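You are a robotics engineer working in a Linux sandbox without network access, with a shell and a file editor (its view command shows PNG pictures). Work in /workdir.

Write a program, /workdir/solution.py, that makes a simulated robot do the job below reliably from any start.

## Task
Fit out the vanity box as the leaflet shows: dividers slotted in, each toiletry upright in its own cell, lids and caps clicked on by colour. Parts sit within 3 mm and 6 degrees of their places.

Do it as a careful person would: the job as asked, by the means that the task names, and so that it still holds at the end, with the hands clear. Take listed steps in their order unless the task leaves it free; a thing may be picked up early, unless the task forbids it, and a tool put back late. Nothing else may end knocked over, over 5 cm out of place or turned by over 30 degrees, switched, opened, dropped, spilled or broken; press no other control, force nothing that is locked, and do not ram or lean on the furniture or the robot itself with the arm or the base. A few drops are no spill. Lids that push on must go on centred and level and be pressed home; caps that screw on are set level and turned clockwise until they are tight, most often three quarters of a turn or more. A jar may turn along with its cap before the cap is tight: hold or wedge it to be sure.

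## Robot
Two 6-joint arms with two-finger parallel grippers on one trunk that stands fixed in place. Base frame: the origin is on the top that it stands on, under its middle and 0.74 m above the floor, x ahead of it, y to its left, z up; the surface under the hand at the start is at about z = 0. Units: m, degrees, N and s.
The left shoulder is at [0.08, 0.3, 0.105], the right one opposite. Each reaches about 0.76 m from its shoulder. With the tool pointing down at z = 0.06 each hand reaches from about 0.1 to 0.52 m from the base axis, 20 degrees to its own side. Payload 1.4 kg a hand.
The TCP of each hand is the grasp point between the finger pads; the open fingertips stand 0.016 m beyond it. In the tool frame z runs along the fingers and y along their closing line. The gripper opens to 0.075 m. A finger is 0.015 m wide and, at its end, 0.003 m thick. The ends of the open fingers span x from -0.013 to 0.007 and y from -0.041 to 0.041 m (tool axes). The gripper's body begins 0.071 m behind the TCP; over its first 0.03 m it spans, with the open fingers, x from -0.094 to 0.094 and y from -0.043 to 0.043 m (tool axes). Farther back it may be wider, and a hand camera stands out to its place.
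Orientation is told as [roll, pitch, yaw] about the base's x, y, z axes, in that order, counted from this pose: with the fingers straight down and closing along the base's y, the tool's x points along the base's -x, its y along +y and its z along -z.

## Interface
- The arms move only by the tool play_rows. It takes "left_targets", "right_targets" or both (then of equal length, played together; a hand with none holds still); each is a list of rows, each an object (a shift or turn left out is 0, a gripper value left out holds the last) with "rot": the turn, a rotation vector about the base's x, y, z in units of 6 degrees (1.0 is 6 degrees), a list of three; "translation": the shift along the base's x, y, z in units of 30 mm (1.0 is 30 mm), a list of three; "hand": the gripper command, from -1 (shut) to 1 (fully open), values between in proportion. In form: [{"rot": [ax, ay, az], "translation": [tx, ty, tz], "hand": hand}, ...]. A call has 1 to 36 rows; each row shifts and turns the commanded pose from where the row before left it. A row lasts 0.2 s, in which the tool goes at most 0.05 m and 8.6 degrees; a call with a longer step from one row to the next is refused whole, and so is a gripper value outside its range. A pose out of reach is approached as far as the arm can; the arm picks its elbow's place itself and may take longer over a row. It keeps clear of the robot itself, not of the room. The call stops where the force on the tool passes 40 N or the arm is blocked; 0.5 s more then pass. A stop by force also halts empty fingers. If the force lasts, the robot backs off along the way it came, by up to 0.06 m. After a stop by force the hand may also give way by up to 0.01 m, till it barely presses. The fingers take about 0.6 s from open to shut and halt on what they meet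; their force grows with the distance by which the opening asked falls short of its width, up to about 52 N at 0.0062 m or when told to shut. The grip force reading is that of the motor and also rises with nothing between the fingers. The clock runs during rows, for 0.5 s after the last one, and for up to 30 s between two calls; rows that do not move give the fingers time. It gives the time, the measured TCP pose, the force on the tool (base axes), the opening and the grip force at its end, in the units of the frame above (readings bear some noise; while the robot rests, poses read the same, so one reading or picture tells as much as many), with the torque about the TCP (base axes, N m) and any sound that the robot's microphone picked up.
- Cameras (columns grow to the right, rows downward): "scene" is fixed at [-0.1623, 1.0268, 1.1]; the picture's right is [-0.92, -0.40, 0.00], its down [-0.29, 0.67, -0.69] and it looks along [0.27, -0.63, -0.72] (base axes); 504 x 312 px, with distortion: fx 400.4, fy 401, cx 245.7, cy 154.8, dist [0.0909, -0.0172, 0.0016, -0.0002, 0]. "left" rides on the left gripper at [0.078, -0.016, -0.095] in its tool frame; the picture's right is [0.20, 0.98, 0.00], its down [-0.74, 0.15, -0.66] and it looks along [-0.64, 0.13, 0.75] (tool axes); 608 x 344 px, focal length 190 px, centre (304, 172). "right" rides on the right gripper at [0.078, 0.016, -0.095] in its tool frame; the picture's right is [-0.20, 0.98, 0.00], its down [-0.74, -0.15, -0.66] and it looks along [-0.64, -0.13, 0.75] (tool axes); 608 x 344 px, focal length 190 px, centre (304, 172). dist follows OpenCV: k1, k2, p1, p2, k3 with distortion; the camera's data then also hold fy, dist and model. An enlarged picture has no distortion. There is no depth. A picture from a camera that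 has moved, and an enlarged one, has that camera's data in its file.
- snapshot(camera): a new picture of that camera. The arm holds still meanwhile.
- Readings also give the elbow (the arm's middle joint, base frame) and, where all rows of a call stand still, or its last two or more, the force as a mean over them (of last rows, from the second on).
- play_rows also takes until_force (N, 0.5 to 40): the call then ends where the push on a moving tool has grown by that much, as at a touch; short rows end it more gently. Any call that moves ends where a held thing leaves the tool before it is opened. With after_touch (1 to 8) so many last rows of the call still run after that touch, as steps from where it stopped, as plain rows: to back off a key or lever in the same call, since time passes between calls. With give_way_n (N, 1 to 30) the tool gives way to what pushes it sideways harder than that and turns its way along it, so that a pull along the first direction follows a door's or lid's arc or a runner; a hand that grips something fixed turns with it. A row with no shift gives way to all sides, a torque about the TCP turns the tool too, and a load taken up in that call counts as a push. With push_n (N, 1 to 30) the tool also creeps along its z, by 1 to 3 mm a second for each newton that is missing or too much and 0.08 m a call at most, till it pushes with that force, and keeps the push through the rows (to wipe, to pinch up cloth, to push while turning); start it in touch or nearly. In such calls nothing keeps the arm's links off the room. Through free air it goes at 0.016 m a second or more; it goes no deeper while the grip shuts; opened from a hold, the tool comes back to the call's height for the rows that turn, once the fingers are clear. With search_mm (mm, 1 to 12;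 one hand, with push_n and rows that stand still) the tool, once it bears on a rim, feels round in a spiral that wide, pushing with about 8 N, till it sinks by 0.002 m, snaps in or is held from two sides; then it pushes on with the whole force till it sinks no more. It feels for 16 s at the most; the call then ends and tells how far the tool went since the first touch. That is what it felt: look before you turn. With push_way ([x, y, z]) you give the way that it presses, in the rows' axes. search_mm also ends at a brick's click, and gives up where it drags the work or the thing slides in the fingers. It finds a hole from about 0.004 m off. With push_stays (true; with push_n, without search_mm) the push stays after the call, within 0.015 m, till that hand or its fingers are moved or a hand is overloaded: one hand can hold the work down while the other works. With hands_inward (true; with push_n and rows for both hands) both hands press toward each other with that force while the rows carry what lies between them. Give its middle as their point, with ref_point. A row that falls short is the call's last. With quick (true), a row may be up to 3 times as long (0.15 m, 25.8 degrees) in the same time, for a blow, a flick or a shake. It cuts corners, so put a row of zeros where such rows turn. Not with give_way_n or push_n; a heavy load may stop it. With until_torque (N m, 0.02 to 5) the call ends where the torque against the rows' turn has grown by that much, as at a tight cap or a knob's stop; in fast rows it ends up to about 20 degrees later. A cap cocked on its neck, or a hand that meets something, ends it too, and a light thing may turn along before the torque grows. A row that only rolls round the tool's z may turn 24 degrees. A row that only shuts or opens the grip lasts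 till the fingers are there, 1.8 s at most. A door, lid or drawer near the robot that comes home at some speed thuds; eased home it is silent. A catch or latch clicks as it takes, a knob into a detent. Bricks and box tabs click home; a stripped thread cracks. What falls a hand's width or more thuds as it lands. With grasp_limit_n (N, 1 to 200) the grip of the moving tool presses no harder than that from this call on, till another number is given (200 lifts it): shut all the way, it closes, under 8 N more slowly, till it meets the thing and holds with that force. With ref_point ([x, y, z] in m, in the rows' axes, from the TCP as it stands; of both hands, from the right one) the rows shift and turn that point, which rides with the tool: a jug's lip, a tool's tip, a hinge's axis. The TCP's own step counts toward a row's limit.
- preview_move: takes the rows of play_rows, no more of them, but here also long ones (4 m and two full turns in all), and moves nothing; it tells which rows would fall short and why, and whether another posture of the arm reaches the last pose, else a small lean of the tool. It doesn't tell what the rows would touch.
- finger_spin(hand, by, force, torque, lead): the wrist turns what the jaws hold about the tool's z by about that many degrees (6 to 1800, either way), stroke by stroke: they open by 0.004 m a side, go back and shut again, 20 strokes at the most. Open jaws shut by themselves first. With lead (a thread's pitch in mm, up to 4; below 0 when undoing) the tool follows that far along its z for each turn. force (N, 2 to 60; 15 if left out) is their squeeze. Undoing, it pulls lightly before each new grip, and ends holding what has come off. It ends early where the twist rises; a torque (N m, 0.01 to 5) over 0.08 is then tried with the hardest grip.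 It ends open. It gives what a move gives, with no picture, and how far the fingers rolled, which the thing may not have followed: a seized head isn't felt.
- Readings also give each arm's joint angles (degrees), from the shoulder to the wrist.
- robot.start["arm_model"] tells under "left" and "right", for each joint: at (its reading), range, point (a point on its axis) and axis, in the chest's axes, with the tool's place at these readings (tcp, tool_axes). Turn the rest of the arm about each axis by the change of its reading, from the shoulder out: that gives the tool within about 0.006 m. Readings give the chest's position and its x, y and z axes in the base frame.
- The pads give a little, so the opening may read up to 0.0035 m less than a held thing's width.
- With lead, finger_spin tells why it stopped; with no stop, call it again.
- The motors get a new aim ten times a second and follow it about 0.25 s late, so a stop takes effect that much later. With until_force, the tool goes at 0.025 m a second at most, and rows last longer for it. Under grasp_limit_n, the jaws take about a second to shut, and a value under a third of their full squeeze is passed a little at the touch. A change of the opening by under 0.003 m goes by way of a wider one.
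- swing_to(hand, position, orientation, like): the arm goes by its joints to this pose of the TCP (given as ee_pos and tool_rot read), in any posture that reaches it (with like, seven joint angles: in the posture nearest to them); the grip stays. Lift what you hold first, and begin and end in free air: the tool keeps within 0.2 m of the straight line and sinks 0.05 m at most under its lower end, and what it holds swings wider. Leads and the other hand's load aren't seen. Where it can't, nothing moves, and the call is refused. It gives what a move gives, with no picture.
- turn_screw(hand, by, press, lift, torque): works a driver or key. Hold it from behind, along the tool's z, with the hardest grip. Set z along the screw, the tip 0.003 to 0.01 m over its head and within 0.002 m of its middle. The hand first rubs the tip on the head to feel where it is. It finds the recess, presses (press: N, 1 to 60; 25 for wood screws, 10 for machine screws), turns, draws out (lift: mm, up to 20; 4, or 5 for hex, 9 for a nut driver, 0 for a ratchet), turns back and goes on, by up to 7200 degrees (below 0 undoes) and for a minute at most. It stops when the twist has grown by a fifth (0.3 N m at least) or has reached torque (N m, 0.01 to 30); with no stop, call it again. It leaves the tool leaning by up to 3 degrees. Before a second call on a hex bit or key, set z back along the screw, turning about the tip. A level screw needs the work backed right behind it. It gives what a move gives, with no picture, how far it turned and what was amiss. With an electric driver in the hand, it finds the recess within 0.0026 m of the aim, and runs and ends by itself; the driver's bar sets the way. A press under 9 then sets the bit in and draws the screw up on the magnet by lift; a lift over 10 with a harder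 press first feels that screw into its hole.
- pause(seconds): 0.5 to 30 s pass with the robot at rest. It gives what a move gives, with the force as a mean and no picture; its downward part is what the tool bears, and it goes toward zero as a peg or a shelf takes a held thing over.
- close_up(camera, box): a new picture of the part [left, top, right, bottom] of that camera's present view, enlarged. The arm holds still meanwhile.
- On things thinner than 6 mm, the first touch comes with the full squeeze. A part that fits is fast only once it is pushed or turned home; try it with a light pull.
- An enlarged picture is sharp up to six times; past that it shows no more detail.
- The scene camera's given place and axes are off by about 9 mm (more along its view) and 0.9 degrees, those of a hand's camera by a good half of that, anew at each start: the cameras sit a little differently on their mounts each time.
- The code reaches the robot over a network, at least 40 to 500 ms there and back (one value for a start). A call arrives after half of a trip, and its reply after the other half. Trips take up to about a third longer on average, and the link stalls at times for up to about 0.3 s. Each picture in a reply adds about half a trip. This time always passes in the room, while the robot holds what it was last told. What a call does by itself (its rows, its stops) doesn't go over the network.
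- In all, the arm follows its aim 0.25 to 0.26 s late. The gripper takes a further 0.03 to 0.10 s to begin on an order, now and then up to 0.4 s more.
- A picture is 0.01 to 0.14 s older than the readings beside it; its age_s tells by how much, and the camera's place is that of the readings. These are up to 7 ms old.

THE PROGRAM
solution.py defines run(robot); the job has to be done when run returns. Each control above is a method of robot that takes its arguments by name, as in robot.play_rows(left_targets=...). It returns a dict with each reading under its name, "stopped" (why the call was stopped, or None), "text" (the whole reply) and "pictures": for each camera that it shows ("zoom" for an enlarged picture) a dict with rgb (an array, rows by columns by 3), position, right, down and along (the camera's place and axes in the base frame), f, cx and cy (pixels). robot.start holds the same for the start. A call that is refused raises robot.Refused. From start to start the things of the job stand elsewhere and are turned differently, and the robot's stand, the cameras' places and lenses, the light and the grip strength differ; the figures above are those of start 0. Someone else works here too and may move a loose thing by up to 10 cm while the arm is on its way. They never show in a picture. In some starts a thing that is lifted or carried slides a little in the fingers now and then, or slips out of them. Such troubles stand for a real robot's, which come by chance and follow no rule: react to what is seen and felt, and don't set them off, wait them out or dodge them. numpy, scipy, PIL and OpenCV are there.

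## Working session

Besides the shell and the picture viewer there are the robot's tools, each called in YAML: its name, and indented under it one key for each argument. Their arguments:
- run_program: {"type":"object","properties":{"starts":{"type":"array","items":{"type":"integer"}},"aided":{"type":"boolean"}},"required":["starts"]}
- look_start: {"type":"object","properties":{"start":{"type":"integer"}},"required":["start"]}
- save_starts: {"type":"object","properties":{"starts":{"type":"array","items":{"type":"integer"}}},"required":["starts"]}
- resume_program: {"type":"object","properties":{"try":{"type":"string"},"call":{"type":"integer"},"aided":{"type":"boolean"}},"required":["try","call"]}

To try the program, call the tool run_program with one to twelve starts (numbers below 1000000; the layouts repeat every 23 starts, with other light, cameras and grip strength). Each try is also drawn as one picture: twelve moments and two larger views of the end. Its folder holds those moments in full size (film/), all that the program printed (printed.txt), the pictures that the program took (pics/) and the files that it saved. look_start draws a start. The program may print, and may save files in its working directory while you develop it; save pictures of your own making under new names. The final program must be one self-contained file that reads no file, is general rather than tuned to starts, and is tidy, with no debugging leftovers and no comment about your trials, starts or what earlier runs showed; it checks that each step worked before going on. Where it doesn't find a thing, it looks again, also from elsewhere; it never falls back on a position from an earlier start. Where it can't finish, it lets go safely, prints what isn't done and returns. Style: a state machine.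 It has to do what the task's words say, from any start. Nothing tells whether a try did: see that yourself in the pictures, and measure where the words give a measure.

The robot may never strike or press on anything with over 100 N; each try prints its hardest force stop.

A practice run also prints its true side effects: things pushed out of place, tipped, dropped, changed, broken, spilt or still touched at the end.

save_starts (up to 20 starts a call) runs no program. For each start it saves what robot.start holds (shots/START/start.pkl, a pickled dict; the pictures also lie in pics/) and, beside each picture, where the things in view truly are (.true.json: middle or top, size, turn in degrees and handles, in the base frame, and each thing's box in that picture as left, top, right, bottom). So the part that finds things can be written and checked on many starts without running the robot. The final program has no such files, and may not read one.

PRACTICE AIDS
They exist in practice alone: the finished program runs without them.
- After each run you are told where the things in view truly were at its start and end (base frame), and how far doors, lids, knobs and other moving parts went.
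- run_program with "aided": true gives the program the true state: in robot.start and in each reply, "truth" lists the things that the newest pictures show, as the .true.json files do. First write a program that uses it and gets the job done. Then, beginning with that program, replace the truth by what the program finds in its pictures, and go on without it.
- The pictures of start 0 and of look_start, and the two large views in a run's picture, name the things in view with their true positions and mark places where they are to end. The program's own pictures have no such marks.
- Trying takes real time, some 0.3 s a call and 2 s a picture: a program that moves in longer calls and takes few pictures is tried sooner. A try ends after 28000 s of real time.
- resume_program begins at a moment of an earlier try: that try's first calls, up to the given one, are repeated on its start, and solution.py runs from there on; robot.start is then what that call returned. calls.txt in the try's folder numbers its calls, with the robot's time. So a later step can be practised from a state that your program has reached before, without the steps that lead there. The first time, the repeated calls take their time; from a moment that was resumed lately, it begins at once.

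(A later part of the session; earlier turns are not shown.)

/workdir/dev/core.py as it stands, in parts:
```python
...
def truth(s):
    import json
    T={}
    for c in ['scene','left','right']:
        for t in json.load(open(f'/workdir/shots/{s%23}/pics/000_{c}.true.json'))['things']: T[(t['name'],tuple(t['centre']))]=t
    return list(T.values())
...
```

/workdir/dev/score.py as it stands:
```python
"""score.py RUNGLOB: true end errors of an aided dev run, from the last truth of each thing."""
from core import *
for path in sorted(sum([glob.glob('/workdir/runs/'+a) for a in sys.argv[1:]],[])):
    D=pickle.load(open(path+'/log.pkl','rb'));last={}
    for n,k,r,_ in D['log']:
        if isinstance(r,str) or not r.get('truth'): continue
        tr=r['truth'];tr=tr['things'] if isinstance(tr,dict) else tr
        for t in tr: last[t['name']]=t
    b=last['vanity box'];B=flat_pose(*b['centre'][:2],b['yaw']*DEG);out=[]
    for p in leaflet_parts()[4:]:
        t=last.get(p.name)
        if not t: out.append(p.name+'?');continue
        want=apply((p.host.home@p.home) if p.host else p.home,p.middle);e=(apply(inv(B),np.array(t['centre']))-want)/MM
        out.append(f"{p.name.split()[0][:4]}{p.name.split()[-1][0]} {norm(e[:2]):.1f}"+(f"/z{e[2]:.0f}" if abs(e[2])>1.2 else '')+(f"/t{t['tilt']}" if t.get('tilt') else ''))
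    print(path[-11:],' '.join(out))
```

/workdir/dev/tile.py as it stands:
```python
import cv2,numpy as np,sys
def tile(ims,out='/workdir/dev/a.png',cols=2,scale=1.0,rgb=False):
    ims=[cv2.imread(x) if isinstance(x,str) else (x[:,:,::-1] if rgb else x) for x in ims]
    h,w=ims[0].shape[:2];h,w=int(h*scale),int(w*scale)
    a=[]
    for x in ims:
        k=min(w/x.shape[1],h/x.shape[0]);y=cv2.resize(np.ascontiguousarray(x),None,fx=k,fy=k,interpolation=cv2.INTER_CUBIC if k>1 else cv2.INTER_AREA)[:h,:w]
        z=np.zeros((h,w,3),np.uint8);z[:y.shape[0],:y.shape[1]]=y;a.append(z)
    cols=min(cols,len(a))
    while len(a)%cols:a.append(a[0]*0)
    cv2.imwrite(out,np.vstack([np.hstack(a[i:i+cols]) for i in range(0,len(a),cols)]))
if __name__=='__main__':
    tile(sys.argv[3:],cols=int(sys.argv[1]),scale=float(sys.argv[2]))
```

run_program:
  starts: [86,87,88,89,90,91,92,93]
  aided: true

```text
start 86: the program ran to its end; ended at 1724 s after 1100 calls; force stops 0; side effects: none; picture: runs/044_start86/film.png
truly, at the start (base frame, m): vanity box middle [0.325, 0.132, 0.023], turned 109.0 degrees; long divider middle [0.213, 0.435, 0.025], turned -90.0 degrees; short divider middle [0.313, 0.435, 0.025], turned -90.0 degrees; long divider middle [0.263, 0.435, 0.025], turned -90.0 degrees; short divider middle [0.363, 0.435, 0.025], turned -90.0 degrees; hair oil bottle middle [0.358, 0.645, 0.021], turned -180.0 degrees; talc tin middle [0.561, 0.611, 0.051], turned 138.0 degrees; cotton bud tub middle [0.425, -0.053, 0.048], turned -75.0 degrees; sandal soap carton middle [0.355, -0.135, 0.041], turned 118.0 degrees; henna carton middle [0.475, -0.161, 0.046], turned 179.0 degrees; cold cream pot middle [0.355, -0.334, 0.028], turned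 -33.0 degrees; balm pot middle [0.337, -0.055, 0.036], turned 96.0 degrees; face clay pot middle [0.583, -0.219, 0.028], turned 60.0 degrees; rose water cap middle [0.162, -0.33, 0.01], turned 133.0 degrees; hair oil cap middle [0.29, -0.129, 0.018], turned 153.0 degrees; cold cream lid middle [0.203, -0.083, 0.015], turned 35.0 degrees
truly, at the end (base frame, m): vanity box middle [0.325, 0.132, 0.023], turned 109.0 degrees; long divider middle [0.298, 0.123, 0.027], turned 109.0 degrees; short divider middle [0.335, 0.102, 0.027], turned -161.0 degrees; long divider middle [0.351, 0.141, 0.027], turned 109.0 degrees; short divider middle [0.314, 0.161, 0.027], turned -161.0 degrees; rose water bottle middle [0.291, 0.053, 0.052], turned 94.0 degrees; hair oil bottle middle [0.271, 0.113, 0.057], turned 13.0 degrees; talc tin middle [0.251, 0.173, 0.061], turned 23.0 degrees; cotton bud tub middle [0.345, 0.073, 0.05], turned -55.0 degrees; sandal soap carton middle [0.324, 0.133, 0.043], turned 109.0 degrees; henna carton middle [0.303, 0.192, 0.048], turned 109.0 degrees; cold cream pot middle [0.398, 0.09, 0.038], turned -104.0 degrees; balm pot middle [0.378, 0.151, 0.038], turned -54.0 degrees; face clay pot middle [0.358, 0.21, 0.038], turned -59.0 degrees; rose water cap middle [0.291, 0.053, 0.092], turned 153.0 degrees; hair oil cap middle [0.271, 0.113, 0.102], turned 165.0 degrees
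seek, face clay lid: no place to look from
The vanity box is fitted out.
calls 1100 pics 272 real 2629 cpu 266 MB 486

start 87: the program ran to its end; ended at 1876 s after 1030 calls; force stops 0; side effects: none; picture: runs/044_start87/film.png
truly, at the start (base frame, m): vanity box middle [0.374, 0.119, 0.023], turned -175.0 degrees; long divider middle [0.199, 0.425, 0.025], turned -93.0 degrees; short divider middle [0.299, 0.421, 0.025], turned -93.0 degrees; long divider middle [0.249, 0.423, 0.025], turned -93.0 degrees; short divider middle [0.349, 0.419, 0.025], turned -93.0 degrees; rose water bottle middle [0.498, 0.615, 0.042], turned 62.0 degrees; hair oil bottle middle [0.326, 0.236, 0.048], turned 105.0 degrees; talc tin middle [0.312, 0.613, 0.022], turned 178.0 degrees; cotton bud tub middle [0.616, -0.224, 0.04], turned 115.0 degrees; sandal soap carton middle [0.293, -0.195, 0.041], turned 30.0 degrees; henna carton middle [0.33, -0.384, 0.038], turned -16.0 degrees; cold cream pot middle [0.406, -0.041, 0.036], turned -110.0 degrees; balm pot middle [0.564, -0.387, 0.028], turned 114.0 degrees; face clay pot middle [0.16, -0.237, 0.031], turned -155.0 degrees; rose water cap middle [0.298, -0.255, 0.018], turned -90.0 degrees; hair oil cap middle [0.281, -0.101, 0.018], turned -159.0 degrees
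truly, at the end (base frame, m): vanity box middle [0.374, 0.119, 0.023], turned -175.0 degrees; long divider middle [0.376, 0.09, 0.027], turned -175.0 degrees; short divider middle [0.406, 0.121, 0.027], turned 95.0 degrees; long divider middle [0.372, 0.147, 0.027], turned -175.0 degrees; short divider middle [0.342, 0.116, 0.027], turned 95.0 degrees; rose water bottle middle [0.442, 0.067, 0.052], turned -15.0 degrees; hair oil bottle middle [0.378, 0.062, 0.057], turned -135.0 degrees; talc tin middle [0.316, 0.057, 0.061], turned 177.0 degrees; cotton bud tub middle [0.437, 0.124, 0.05], turned -176.0 degrees; sandal soap carton middle [0.374, 0.119, 0.043], turned 6.0 degrees; henna carton middle [0.311, 0.114, 0.048], turned -175.0 degrees; cold cream pot middle [0.433, 0.181, 0.038], turned -135.0 degrees; balm pot middle [0.37, 0.176, 0.038], turned 45.0 degrees; face clay pot middle [0.306, 0.169, 0.038], turned -113.0 degrees; rose water cap middle [0.442, 0.067, 0.092], turned -141.0 degrees; hair oil cap middle [0.378, 0.062, 0.102], turned 83.0 degrees
   [682] stopped: stopped in row 5 (left hand): the held thing left the tool; the commanded pose is now the measured one
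grasp, cold cream pot: stopped in row 5 (left hand): the held thing left the tool; the commanded pose is now the measured one
The vanity box is fitted out.
calls 1030 pics 249 real 2786 cpu 260 MB 494

start 88: the program ran to its end; ended at 1423 s after 994 calls; force stops 0; side effects: none; picture: runs/044_start88/film.png
truly, at the start (base frame, m): vanity box middle [0.278, 0.041, 0.023], turned -105.0 degrees; long divider middle [0.213, 0.335, 0.025], turned -90.0 degrees; short divider middle [0.313, 0.335, 0.025], turned -90.0 degrees; long divider middle [0.263, 0.335, 0.025], turned -90.0 degrees; short divider middle [0.363, 0.335, 0.025], turned -90.0 degrees; rose water bottle middle [0.376, 0.548, 0.021], turned -3.0 degrees; hair oil bottle middle [0.475, 0.152, 0.047], turned -40.0 degrees; talc tin middle [0.129, 0.213, 0.051], turned 177.0 degrees; cotton bud tub middle [0.402, -0.242, 0.048], turned -43.0 degrees; sandal soap carton middle [0.383, -0.46, 0.033], turned 179.0 degrees; henna carton middle [0.501, -0.296, 0.046], turned -105.0 degrees; cold cream pot middle [0.389, -0.153, 0.036], turned 110.0 degrees; balm pot middle [0.262, -0.174, 0.036], turned 120.0 degrees; face clay pot middle [0.202, -0.322, 0.036], turned 93.0 degrees; rose water cap middle [0.319, -0.353, 0.018], turned -41.0 degrees; hair oil cap middle [0.314, -0.236, 0.018], turned -173.0 degrees
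truly, at the end (base frame, m): vanity box middle [0.278, 0.041, 0.023], turned -105.0 degrees; long divider middle [0.306, 0.034, 0.027], turned 75.0 degrees; short divider middle [0.286, 0.072, 0.027], turned 165.0 degrees; long divider middle [0.251, 0.049, 0.027], turned 75.0 degrees; short divider middle [0.27, 0.011, 0.027], turned 165.0 degrees; rose water bottle middle [0.35, 0.085, 0.052], turned 75.0 degrees; hair oil bottle middle [0.333, 0.026, 0.057], turned -110.0 degrees; talc tin middle [0.317, -0.034, 0.061], turned 35.0 degrees; cotton bud tub middle [0.294, 0.101, 0.05], turned -136.0 degrees; sandal soap carton middle [0.276, 0.04, 0.043], turned -104.0 degrees; henna carton middle [0.261, -0.019, 0.048], turned -105.0 degrees; cold cream pot middle [0.241, 0.116, 0.038], turned 108.0 degrees; balm pot middle [0.223, 0.055, 0.038], turned -9.0 degrees; face clay pot middle [0.207, -0.006, 0.038], turned -91.0 degrees; rose water cap middle [0.35, 0.085, 0.092], turned 34.0 degrees; hair oil cap middle [0.333, 0.026, 0.102], turned -127.0 degrees
The vanity box is fitted out.
calls 994 pics 246 real 2292 cpu 235 MB 470

start 89: the program ran to its end; ended at 1570 s after 1117 calls; force stops 0; side effects: none; picture: runs/044_start89/film.png
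truly, at the start (base frame, m): vanity box middle [0.291, 0.172, 0.023], turned -90.0 degrees; long divider middle [0.213, 0.435, 0.025], turned -90.0 degrees; short divider middle [0.313, 0.435, 0.025], turned -90.0 degrees; long divider middle [0.263, 0.435, 0.025], turned -90.0 degrees; short divider middle [0.363, 0.435, 0.025], turned -90.0 degrees; rose water bottle middle [0.589, 0.496, 0.042], turned -163.0 degrees; hair oil bottle middle [0.145, 0.528, 0.047], turned -15.0 degrees; talc tin middle [0.478, 0.095, 0.051], turned 171.0 degrees; cotton bud tub middle [0.1, 0.111, 0.04], turned 94.0 degrees; sandal soap carton middle [0.445, -0.272, 0.041], turned 148.0 degrees; henna carton middle [0.305, -0.065, 0.046], turned -20.0 degrees; cold cream pot middle [0.489, -0.191, 0.036], turned -48.0 degrees; balm pot middle [0.252, -0.335, 0.028], turned -79.0 degrees; face clay pot middle [0.34, -0.173, 0.036], turned 43.0 degrees; rose water cap middle [0.267, -0.256, 0.018], turned 54.0 degrees; hair oil cap middle [0.262, -0.18, 0.018], turned 109.0 degrees
truly, at the end (base frame, m): vanity box middle [0.291, 0.172, 0.023], turned -90.0 degrees; long divider middle [0.32, 0.172, 0.027], turned 90.0 degrees; short divider middle [0.291, 0.203, 0.027], turned -180.0 degrees; long divider middle [0.262, 0.172, 0.027], turned 90.0 degrees; short divider middle [0.291, 0.14, 0.027], turned -180.0 degrees; rose water bottle middle [0.347, 0.234, 0.052], turned 163.0 degrees; hair oil bottle middle [0.347, 0.171, 0.057], turned -172.0 degrees; talc tin middle [0.348, 0.109, 0.061], turned 177.0 degrees; cotton bud tub middle [0.291, 0.235, 0.05], turned 159.0 degrees; sandal soap carton middle [0.291, 0.171, 0.043], turned -90.0 degrees; henna carton middle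 [0.291, 0.108, 0.048], turned 91.0 degrees; cold cream pot middle [0.234, 0.234, 0.038], turned -58.0 degrees; balm pot middle [0.234, 0.171, 0.038], turned -103.0 degrees; face clay pot middle [0.234, 0.11, 0.038], turned -66.0 degrees; rose water cap middle [0.347, 0.234, 0.092], turned 175.0 degrees; hair oil cap middle [0.347, 0.171, 0.102], turned -166.0 degrees
grasp, rose water bottle: the fingers do not get round it
approach, hair oil cap: no clear way
grasp, hair oil cap: the fingers do not get round it
approach, rose water cap: no clear way
approach, balm pot: no clear way
approach, face clay lid: no clear way
carry, face clay lid: no clear way
The vanity box is fitted out.
calls 1117 pics 273 real 2542 cpu 279 MB 482

start 90: the program ran to its end; ended at 1282 s after 983 calls; force stops 0; side effects: none; picture: runs/044_start90/film.png
truly, at the start (base frame, m): vanity box middle [0.367, -0.177, 0.023], turned -4.0 degrees; long divider middle [0.206, 0.136, 0.025], turned -92.0 degrees; short divider middle [0.306, 0.132, 0.025], turned -92.0 degrees; long divider middle [0.256, 0.134, 0.025], turned -92.0 degrees; short divider middle [0.356, 0.13, 0.025], turned -92.0 degrees; rose water bottle middle [0.413, 0.256, 0.05], turned -109.0 degrees; hair oil bottle middle [0.665, 0.277, 0.047], turned 24.0 degrees; talc tin middle [0.413, 0.15, 0.059], turned 139.0 degrees; cotton bud tub middle [0.557, -0.447, 0.04], turned -62.0 degrees; sandal soap carton middle [0.233, -0.383, 0.041], turned -49.0 degrees; henna carton middle [0.373, -0.535, 0.046], turned 113.0 degrees; cold cream pot middle [0.409, -0.644, 0.028], turned 164.0 degrees; balm pot middle [0.469, -0.343, 0.036], turned 22.0 degrees; face clay pot middle [0.517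, -0.627, 0.028], turned -88.0 degrees; rose water cap middle [0.233, -0.589, 0.018], turned -29.0 degrees; hair oil cap middle [0.284, -0.495, 0.018], turned 96.0 degrees
truly, at the end (base frame, m): vanity box middle [0.367, -0.177, 0.023], turned -4.0 degrees; long divider middle [0.369, -0.148, 0.027], turned 176.0 degrees; short divider middle [0.336, -0.175, 0.027], turned -94.0 degrees; long divider middle [0.365, -0.205, 0.027], turned 176.0 degrees; short divider middle [0.398, -0.178, 0.027], turned -94.0 degrees; rose water bottle middle [0.31, -0.116, 0.052], turned -146.0 degrees; hair oil bottle middle [0.372, -0.12, 0.057], turned -75.0 degrees; talc tin middle [0.434, -0.124, 0.061], turned 76.0 degrees; cotton bud tub middle [0.304, -0.172, 0.05], turned 29.0 degrees; sandal soap carton middle [0.367, -0.177, 0.043], turned -4.0 degrees; henna carton middle [0.431, -0.182, 0.048], turned 176.0 degrees; cold cream pot middle [0.302, -0.229, 0.038], turned -98.0 degrees; balm pot middle [0.363, -0.234, 0.038], turned -135.0 degrees; face clay pot middle [0.426, -0.236, 0.038], turned 5.0 degrees; rose water cap middle [0.31, -0.116, 0.092], turned 7.0 degrees; hair oil cap middle [0.372, -0.12, 0.102], turned 6.0 degrees
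The vanity box is fitted out.
calls 983 pics 249 real 2077 cpu 193 MB 487

start 91: the program ran to its end; ended at 1578 s after 1094 calls; force stops 0; side effects: none; picture: runs/044_start91/film.png
truly, at the start (base frame, m): vanity box middle [0.312, -0.186, 0.023], turned -59.0 degrees; long divider middle [0.15, 0.112, 0.025], turned -92.0 degrees; short divider middle [0.25, 0.109, 0.025], turned -92.0 degrees; long divider middle [0.2, 0.11, 0.025], turned -92.0 degrees; short divider middle [0.3, 0.107, 0.025], turned -92.0 degrees; rose water bottle middle [0.557, 0.081, 0.042], turned 86.0 degrees; hair oil bottle middle [0.359, 0.011, 0.055], turned -52.0 degrees; talc tin middle [0.394, 0.185, 0.059], turned 9.0 degrees; cotton bud tub middle [0.432, -0.47, 0.048], turned -29.0 degrees; sandal soap carton middle [0.482, -0.59, 0.037], turned -6.0 degrees; henna carton middle [0.507, -0.66, 0.038], turned 179.0 degrees; cold cream pot middle [0.407, -0.748, 0.028], turned 92.0 degrees; balm pot middle [0.29, -0.418, 0.036], turned 114.0 degrees; face clay pot middle [0.068, -0.565, 0.028], turned 154.0 degrees; rose water cap middle [0.273, -0.58, 0.018], turned -51.0 degrees; hair oil cap middle [0.265, -0.494, 0.018], turned 87.0 degrees
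truly, at the end (base frame, m): vanity box middle [0.312, -0.186, 0.023], turned -59.0 degrees; long divider middle [0.337, -0.171, 0.027], turned 121.0 degrees; short divider middle [0.296, -0.159, 0.027], turned -149.0 degrees; long divider middle [0.288, -0.201, 0.027], turned 121.0 degrees; short divider middle [0.329, -0.213, 0.027], turned -149.0 degrees; rose water bottle middle [0.329, -0.103, 0.052], turned 76.0 degrees; hair oil bottle middle [0.36, -0.156, 0.057], turned 74.0 degrees; talc tin middle [0.393, -0.21, 0.061], turned 31.0 degrees; cotton bud tub middle [0.28, -0.132, 0.05], turned 30.0 degrees; sandal soap carton middle [0.311, -0.184, 0.043], turned -60.0 degrees; henna carton middle [0.344, -0.239, 0.048], turned -59.0 degrees; cold cream pot middle [0.232, -0.162, 0.038], turned 143.0 degrees; balm pot middle [0.265, -0.215, 0.038], turned -76.0 degrees; face clay pot middle [0.298, -0.269, 0.038], turned 50.0 degrees; rose water cap middle [0.329, -0.103, 0.092], turned 44.0 degrees; hair oil cap middle [0.36, -0.156, 0.102], turned -2.0 degrees
The vanity box is fitted out.
calls 1094 pics 287 real 2455 cpu 217 MB 537

start 92: the program ran to its end; ended at 1757 s after 1152 calls; force stops 0; side effects: none; picture: runs/044_start92/film.png
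truly, at the start (base frame, m): vanity box middle [0.29, 0.154, 0.023], turned -177.0 degrees; long divider middle [0.163, 0.485, 0.025], turned -90.0 degrees; short divider middle [0.263, 0.485, 0.025], turned -90.0 degrees; long divider middle [0.213, 0.485, 0.025], turned -90.0 degrees; short divider middle [0.313, 0.485, 0.025], turned -90.0 degrees; rose water bottle middle [0.239, 0.615, 0.05], turned 179.0 degrees; hair oil bottle middle [0.298, 0.321, 0.047], turned 95.0 degrees; talc tin middle [0.593, 0.497, 0.051], turned -33.0 degrees; cotton bud tub middle [0.304, -0.298, 0.022], turned 176.0 degrees; sandal soap carton middle [0.491, -0.2, 0.033], turned -85.0 degrees; henna carton middle [0.477, -0.073, 0.038], turned 84.0 degrees; cold cream pot middle [0.371, -0.276, 0.028], turned 2.0 degrees; face clay pot middle [0.35, -0.152, 0.036], turned -175.0 degrees; rose water cap middle [0.26, -0.269, 0.012], turned 180.0 degrees; cold cream lid middle [0.095, -0.011, 0.007], turned -15.0 degrees; balm lid middle [0.194, -0.131, 0.015], turned 152.0 degrees
truly, at the end (base frame, m): vanity box middle [0.29, 0.154, 0.023], turned -177.0 degrees; long divider middle [0.291, 0.126, 0.027], turned -177.0 degrees; short divider middle [0.321, 0.156, 0.027], turned 93.0 degrees; long divider middle [0.288, 0.183, 0.027], turned -177.0 degrees; short divider middle [0.258, 0.153, 0.027], turned 93.0 degrees; rose water bottle middle [0.355, 0.1, 0.052], turned 47.0 degrees; hair oil bottle middle [0.293, 0.097, 0.057], turned 98.0 degrees; talc tin middle [0.231, 0.095, 0.061], turned -53.0 degrees; cotton bud tub middle [0.354, 0.158, 0.05], turned 80.0 degrees; sandal soap carton middle [0.289, 0.154, 0.043], turned 4.0 degrees; henna carton middle [0.228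, 0.152, 0.048], turned -178.0 degrees; cold cream pot middle [0.349, 0.215, 0.038], turned -94.0 degrees; balm pot middle [0.286, 0.211, 0.038], turned 44.0 degrees; face clay pot middle [0.223, 0.208, 0.038], turned 122.0 degrees; rose water cap middle [0.355, 0.1, 0.092], turned 61.0 degrees; hair oil cap middle [0.293, 0.097, 0.102], turned 126.0 degrees
approach, rose water cap: no clear way
approach, cold cream pot: no clear way
approach, balm pot: no clear way
seek, face clay lid: no place to look from
approach, face clay lid: no clear way
approach, face clay lid: no clear way
seek, face clay lid: no place to look from
Not done: face clay lid
calls 1152 pics 277 real 2732 cpu 364 MB 474

start 93: the program ran to its end; ended at 1524 s after 1022 calls; force stops 0; side effects: none; picture: runs/044_start93/film.png
truly, at the start (base frame, m): vanity box middle [0.294, -0.012, 0.023], turned -93.0 degrees; long divider middle [0.163, 0.285, 0.025], turned -90.0 degrees; short divider middle [0.263, 0.285, 0.025], turned -90.0 degrees; long divider middle [0.213, 0.285, 0.025], turned -90.0 degrees; short divider middle [0.313, 0.285, 0.025], turned -90.0 degrees; rose water bottle middle [0.125, 0.492, 0.042], turned 111.0 degrees; hair oil bottle middle [0.356, 0.376, 0.055], turned 111.0 degrees; talc tin middle [0.098, 0.102, 0.051], turned -125.0 degrees; cotton bud tub middle [0.437, -0.11, 0.04], turned 9.0 degrees; sandal soap carton middle [0.476, -0.298, 0.037], turned -101.0 degrees; henna carton middle [0.377, -0.226, 0.046], turned 70.0 degrees; cold cream pot middle [0.076, -0.068, 0.028], turned 92.0 degrees; balm pot middle [0.063, -0.465, 0.028], turned 111.0 degrees; face clay pot middle [0.564, -0.356, 0.028], turned 74.0 degrees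; rose water cap middle [0.268, -0.412, 0.018], turned -54.0 degrees; hair oil cap middle [0.224, -0.251, 0.018], turned -36.0 degrees
truly, at the end (base frame, m): vanity box middle [0.294, -0.011, 0.023], turned -93.0 degrees; long divider middle [0.323, -0.013, 0.027], turned -92.0 degrees; short divider middle [0.296, 0.02, 0.027], turned -3.0 degrees; long divider middle [0.266, -0.01, 0.027], turned -93.0 degrees; short divider middle [0.293, -0.043, 0.027], turned -3.0 degrees; rose water bottle middle [0.354, 0.048, 0.052], turned 65.0 degrees; hair oil bottle middle [0.351, -0.015, 0.057], turned 18.0 degrees; talc tin middle [0.349, -0.078, 0.061], turned -78.0 degrees; cotton bud tub middle [0.297, 0.051, 0.05], turned -114.0 degrees; sandal soap carton middle [0.294, -0.012, 0.043], turned -92.0 degrees; henna carton middle [0.291, -0.074, 0.048], turned 88.0 degrees; cold cream pot middle [0.24, 0.055, 0.038], turned -40.0 degrees; balm pot middle [0.238, -0.009, 0.038], turned 36.0 degrees; face clay pot middle [0.235, -0.071, 0.038], turned 106.0 degrees; rose water cap middle [0.354, 0.048, 0.092], turned 31.0 degrees; hair oil cap middle [0.351, -0.015, 0.102], turned -158.0 degrees
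approach, talc tin: no clear way
The vanity box is fitted out.
calls 1022 pics 253 real 2493 cpu 300 MB 458
```

```bash
cd /workdir/dev; python3 score.py '044*' | sed 's/ coldl.*//; s/cold cream lid.*//'; python3 y5.py '044*'; grep -E "TROUBLE|second look|SHORT|wedged|box moved" ../runs/044*/say.txt | cut -c9-200
```

```text
044_start86 roseb 1.1 hairb 0.5 talct 0.4 hairc 0.5 rosec 1.1 cottt 0.8 sandc 1.4 hennc 1.6 coldp 1.7 balmp 1.0 facep 0.4
044_start87 roseb 0.8 hairb 1.0 talct 0.3 hairc 1.0 rosec 0.8 cottt 0.5 sandc 0.0 hennc 0.5 coldp 1.2 balmp 1.0 facep 1.3
044_start88 roseb 2.2 hairb 0.3 talct 0.7 hairc 0.3 rosec 2.2 cottt 0.9 sandc 2.2 hennc 1.1 coldp 1.9 balmp 0.8 facep 1.0 
044_start89 roseb 1.4 hairb 1.4 talct 0.0 hairc 1.4 rosec 1.4 cottt 0.0 sandc 1.0 hennc 1.0 coldp 1.0 balmp 1.0 facep 1.0 
044_start90 roseb 1.9 hairb 1.0 talct 0.6 hairc 1.0 rosec 1.9 cottt 0.6 sandc 0.0 hennc 1.3 coldp 1.9 balmp 0.1 facep 2.3 
044_start91 roseb 0.7 hairb 1.1 talct 0.7 hairc 1.1 rosec 0.7 cottt 0.4 sandc 2.2 hennc 1.1 coldp 1.5 balmp 1.9 facep 2.4 
044_start92 roseb 1.0 hairb 0.1 talct 1.5 hairc 0.1 rosec 1.0 cottt 1.3 sandc 1.0 hennc 1.6 coldp 1.2 balmp 1.0 facep 1.2
044_start93 roseb 1.0 hairb 1.0 talct 1.8 hairc 1.0 rosec 1.0 cottt 1.0 sandc 1.0 hennc 0.3 coldp 0.4 balmp 1.3 facep 1.2 
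044_start86
044_start87
   256 -> 257 slot_in short divider | hair oil bottle [-2.  0.  0.] tilt 41 
044_start88
044_start89
   431 -> 432 approach hair oil cap | henna carton [-74. -13.   0.] tilt 0 open
   785 -> 786 approach face clay pot | henna carton [-3. -2.  0.] tilt 0 open
044_start90
044_start91
   744 -> 745 release face clay pot | henna carton [3. 0. 0.] tilt 0 
044_start92
044_start93
044_start86/say.txt:[671] second look henna carton True [-1.7 -1.7 -0.6  0.1  0.3 -1.4] TRUE [-1.   1.9  0. ]
044_start86/say.txt:[992] TROUBLE no place to look from
044_start87/say.txt:[682] TROUBLE stopped in row 5 (left hand): the held thing left the tool; the commanded pose is now the measured one
044_start87/say.txt:[1030] second look face clay pot True [-1.  -1.8  0.6 -0.2  0.1  0. ] TRUE [ 0.4  1.3 -1.8]
044_start89/say.txt:[308] TROUBLE the fingers do not get round it
044_start89/say.txt:[434] TROUBLE no clear way
044_start89/say.txt:[447] TROUBLE the fingers do not get round it
044_start89/say.txt:[505] TROUBLE no clear way
044_start89/say.txt:[737] TROUBLE no clear way
044_start89/say.txt:[923] TROUBLE no clear way
044_start89/say.txt:[937] TROUBLE no clear way
044_start89/say.txt:[1047] second look henna carton True [-3.8 -0.7 -0.7 -0.3 -0.3  0.1] TRUE [ 1. -4.  0.]
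044_start90/say.txt:[503] second look hair oil bottle True [ 0.6 -0.5  0.1 -0.  -0.2 -0. ] TRUE [ 0.1 -0.9 -4. ]
044_start90/say.txt:[849] second look cold cream pot True [ 0.6  0.2  0.8 -0.2 -0.   0. ] TRUE [ 1.8  0.6 -1.8]
044_start90/say.txt:[983] second look rose water bottle True [ 1.9  0.   0.4  0.1 -0.3  0. ] TRUE [ 1.9 -0.1 -4. ]
044_start91/say.txt:[767] second look face clay pot True [-2.6 -0.7  0.6 -0.3 -0.2  0. ] TRUE [-0.3 -1.7  0.5]
044_start91/say.txt:[828] second look face clay pot True [ 1.8  0.3  0.6 -0.1 -0.3 -0. ] TRUE [1.4 3.1 0.5]
044_start91/say.txt:[997] second look sandal soap carton True [-1.3  1.5 -0.7 -0.3 -0.1 -1.1] TRUE [-2.2  0.2 -0. ]
044_start91/say.txt:[1009] second look henna carton True [ 2.6 -0.4 -0.5  0.6 -1.   6.9] TRUE [1.3 2.2 0. ]
044_start91/say.txt:[1082] second look hair oil bottle True [-1.4  0.3 -0.3 -0.1 -0.   0. ] TRUE [-1.  -0.4 -4. ]
044_start91/say.txt:[1094] second look sandal soap carton True [-0.9  2.1 -0.9 -0.1 -0.4 -1.2] TRUE [-2.2  0.2 -0. ]
044_start92/say.txt:[510] TROUBLE no clear way
044_start92/say.txt:[742] TROUBLE no clear way
044_start92/say.txt:[804] TROUBLE no clear way
044_start92/say.txt:[978] TROUBLE no place to look from
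044_start92/say.txt:[1014] TROUBLE no clear way
044_start92/say.txt:[1029] TROUBLE no clear way
044_start92/say.txt:[1062] TROUBLE no place to look from
044_start93/say.txt:[367] TROUBLE no clear way
```

```bash
cd /workdir/dev && grep -E "found|survey" ../runs/044_start92/say.txt | cut -c1-120 | head -24;  grep -v drift ../runs/044_start92/say.txt | awk -F'[][]' '$2>=950' | grep -vE "register|review|inspect|== (recover|resume|choose)" | cut -c1-250; python3 - <<'E'
from core import *
for t in truth(92):
    if 'lid' in t['name'] or 'face' in t['name']: print(t)
E
```

```text
[48] == survey t=91
[89] found talc tin [1.07 1.04 0.99 0.78 0.74]
[89] found hair oil bottle [1.16 1.05 0.6 ]
[89] found henna carton [1.45 0.6 ]
[89] found sandal soap carton [1.56 0.6 ]
[89] found rose water bottle [0.94 0.9  0.79 0.6  0.42]
[89] found cold cream pot [1.18 0.6  0.43 0.38 0.32]
[89] found face clay pot [0.82 0.81 0.6  0.41 0.39]
[89] found balm pot [1.04 1.04 1.01 1.   0.6 ]
[89] found cotton bud tub [1.42 0.6 ]
[89] found cold cream lid [1.79 0.6 ]
[89] found face clay lid [0.85 0.83 0.63 0.6  0.58]
[89] found balm lid [1.39 1.36 1.05 0.6 ]
[89] found hair oil cap [0.81 0.76 0.7  0.6 ]
[89] found rose water cap [1.31 1.28 1.26 1.06 0.6 ]
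[89] survey []
[1014] found face clay lid [0.91 0.83 0.8  0.6  0.42]
[1029] found face clay lid [1.18 1.16 0.98 0.6 ]
[1049] found face clay lid [0.92 0.86 0.78 0.6  0.33]
[1096] found face clay lid [0.6  0.56 0.53 0.47 0.43]
[1130] found face clay lid [0.66 0.65 0.6  0.56 0.45]
[950] held ['0.89/1040', '0.85/1672'] [-1.4  0.  -0.1  0.3  0.5  0. ]
[954] line up 14 [-0.3 -0.3 -0.5 -0.   0.4  0.2]
[958] held ['0.87/890', '0.74/872'] [ 0.1 -0.  -0.1  0.1  0.1 -0. ]
[958] host [-0.3 -0.2  0.8 -0.6 -0.  -0. ]
[959] line up 10 [ 0.1  0.1 -0.2  0.4  1.1 -0. ]
[960] line up 6 [-0.5 -0.  -0.3  0.7  2.2  0.4]
[962] seated 1.2 [1.  0.3 1.2 0.1 0.2 0.2]
[963] press 5 [-0.3  0.6 -0.2  0.4 -0.  -0. ] [-0.2, 0.9, 7.3] False
[964] press 9 [-0.4  1.4 -1.4  0.5 -0.1  0.1] [2.0, -0.7, 12.4] True
[964] == release t=1403
[968] == check t=1407
[973] check True [-0.5 -0.3  0.6 -0.5 -0.1 -0. ] TRUE [ 1.  -0.1 -1.8]
[973] == approach t=1408
[973] face clay lid left final [7.5 2.1 2.1] lean -25 [ 5.  0. 17.]
[978] recognise ['0.74/898/-0.46/t4', '0.45/640/-0.12/t136', '0.10/638/0.20/t82', '0.68/1018/-0.43/t0', '0.47/1042/-0.48/t180', '0.16/972/-0.24/t90']
[978] == seek t=1423
[978] TROUBLE no place to look from
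[980] == seek t=1427
[1014] found face clay lid [0.91 0.83 0.8  0.6  0.42]
[1014] == approach t=1484
[1014] face clay lid left final [8.7 2.  2.1] lean 25 [-5.  0. 19.]
[1014] TROUBLE no clear way
[1014] == approach t=1484
[1014] face clay lid right final [8.8 2.  2.1] lean 25 [-5.  0. 19.]
[1017] recognise ['0.49/892/-0.73/t0', '0.19/718/-0.64/t15', '0.01/135/-0.14/t88', '0.29/1002/-0.40/t179', '0.11/940/-0.79/t172', '0.54/892/-0.74/t0', '0.54/895/-0.74/t0', '0.06/120/-0.18/t90', '0.34/1005/-0.39/t180', '0.34/1002/-0.68/t180']
[1017] == seek t=1494
[1029] found face clay lid [1.18 1.16 0.98 0.6 ]
[1029] == approach t=1523
[1029] face clay lid left final [11.1  2.6  2.1] lean 45 [-8.  0. 18.]
[1029] TROUBLE no clear way
[1029] == approach t=1523
[1029] face clay lid right  [13.1  2.6  2.1] lean -8 [ 2.  0. 20.]
[1034] recognise ['0.53/902/0.76/t0', '0.38/982/0.86/t175', '0.53/908/0.85/t0', '0.52/905/0.86/t0', '0.37/988/0.84/t175', '0.58/905/0.77/t0', '0.45/1010/0.80/t180', '0.58/905/0.88/t0', '0.58/905/0.83/t0', '0.45/1010/0.81/t180']
[1034] off plan [ -1.4  -0.2  -6.  -10.8  15.8  -0. ]
[1034] face clay lid right final [8.9 2.1 2.1] lean 25 [-5.  0. 19.]
[1038] recognise ['0.49/922/-0.49/t0', '0.15/580/0.05/t54', '0.33/742/-0.31/t180', '0.10/1008/-0.31/t139', '0.08/920/-0.27/t104', '0.55/915/-0.49/t0', '0.15/1322/-0.67/t90', '0.37/755/-0.38/t180', '0.36/760/-0.27/t180', '0.12/1038/-0.29/t90']
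[1038] == seek t=1550
[1049] found face clay lid [0.92 0.86 0.78 0.6  0.33]
[1049] == approach t=1569
[1049] face clay lid right final [8.2 1.8 2.1] lean 25 [-5.  0. 19.]
[1054] recognise ['0.59/822/0.81/t0', '0.36/915/0.87/t175', '0.59/825/0.85/t0', '0.58/830/0.84/t0', '0.50/705/0.96/t168', '0.63/828/0.86/t0', '0.48/935/0.84/t180', '0.64/822/0.85/t0', '0.64/828/0.85/t0', '0.48/938/0.75/t180']
[1054] off plan [ -0.2   0.   -5.8   2.4 -18.7   0. ]
[1054] face clay lid right final [8.9 2.1 2.1] lean 25 [-5.  0. 19.]
[1057] recognise ['0.45/918/-0.85/t0', '0.05/832/-0.25/t51', '0.19/725/-0.40/t143', '0.25/1035/-0.63/t179', '0.08/448/-0.36/t96', '0.50/920/-0.85/t0', '0.13/1428/-0.93/t90', '0.30/1032/-0.81/t180', '0.30/1035/-0.57/t180', '0.12/728/-0.67/t90']
[1057] == seek t=1588
[1062] TROUBLE no place to look from
[1062] == seek t=1599
[1096] found face clay lid [0.6  0.56 0.53 0.47 0.43]
[1130] found face clay lid [0.66 0.65 0.6  0.56 0.45]
[1152] == finish t=1757
[1152] == report t=1757
{'name': 'face clay pot', 'centre': [0.35, -0.152, 0.036], 'size': [0.045, 0.045, 0.055], 'yaw': -175.0, 'tilt': 0, 'foot_top_z': [0.008, 0.063], 'box': [420, 0, 530, 39]}
```

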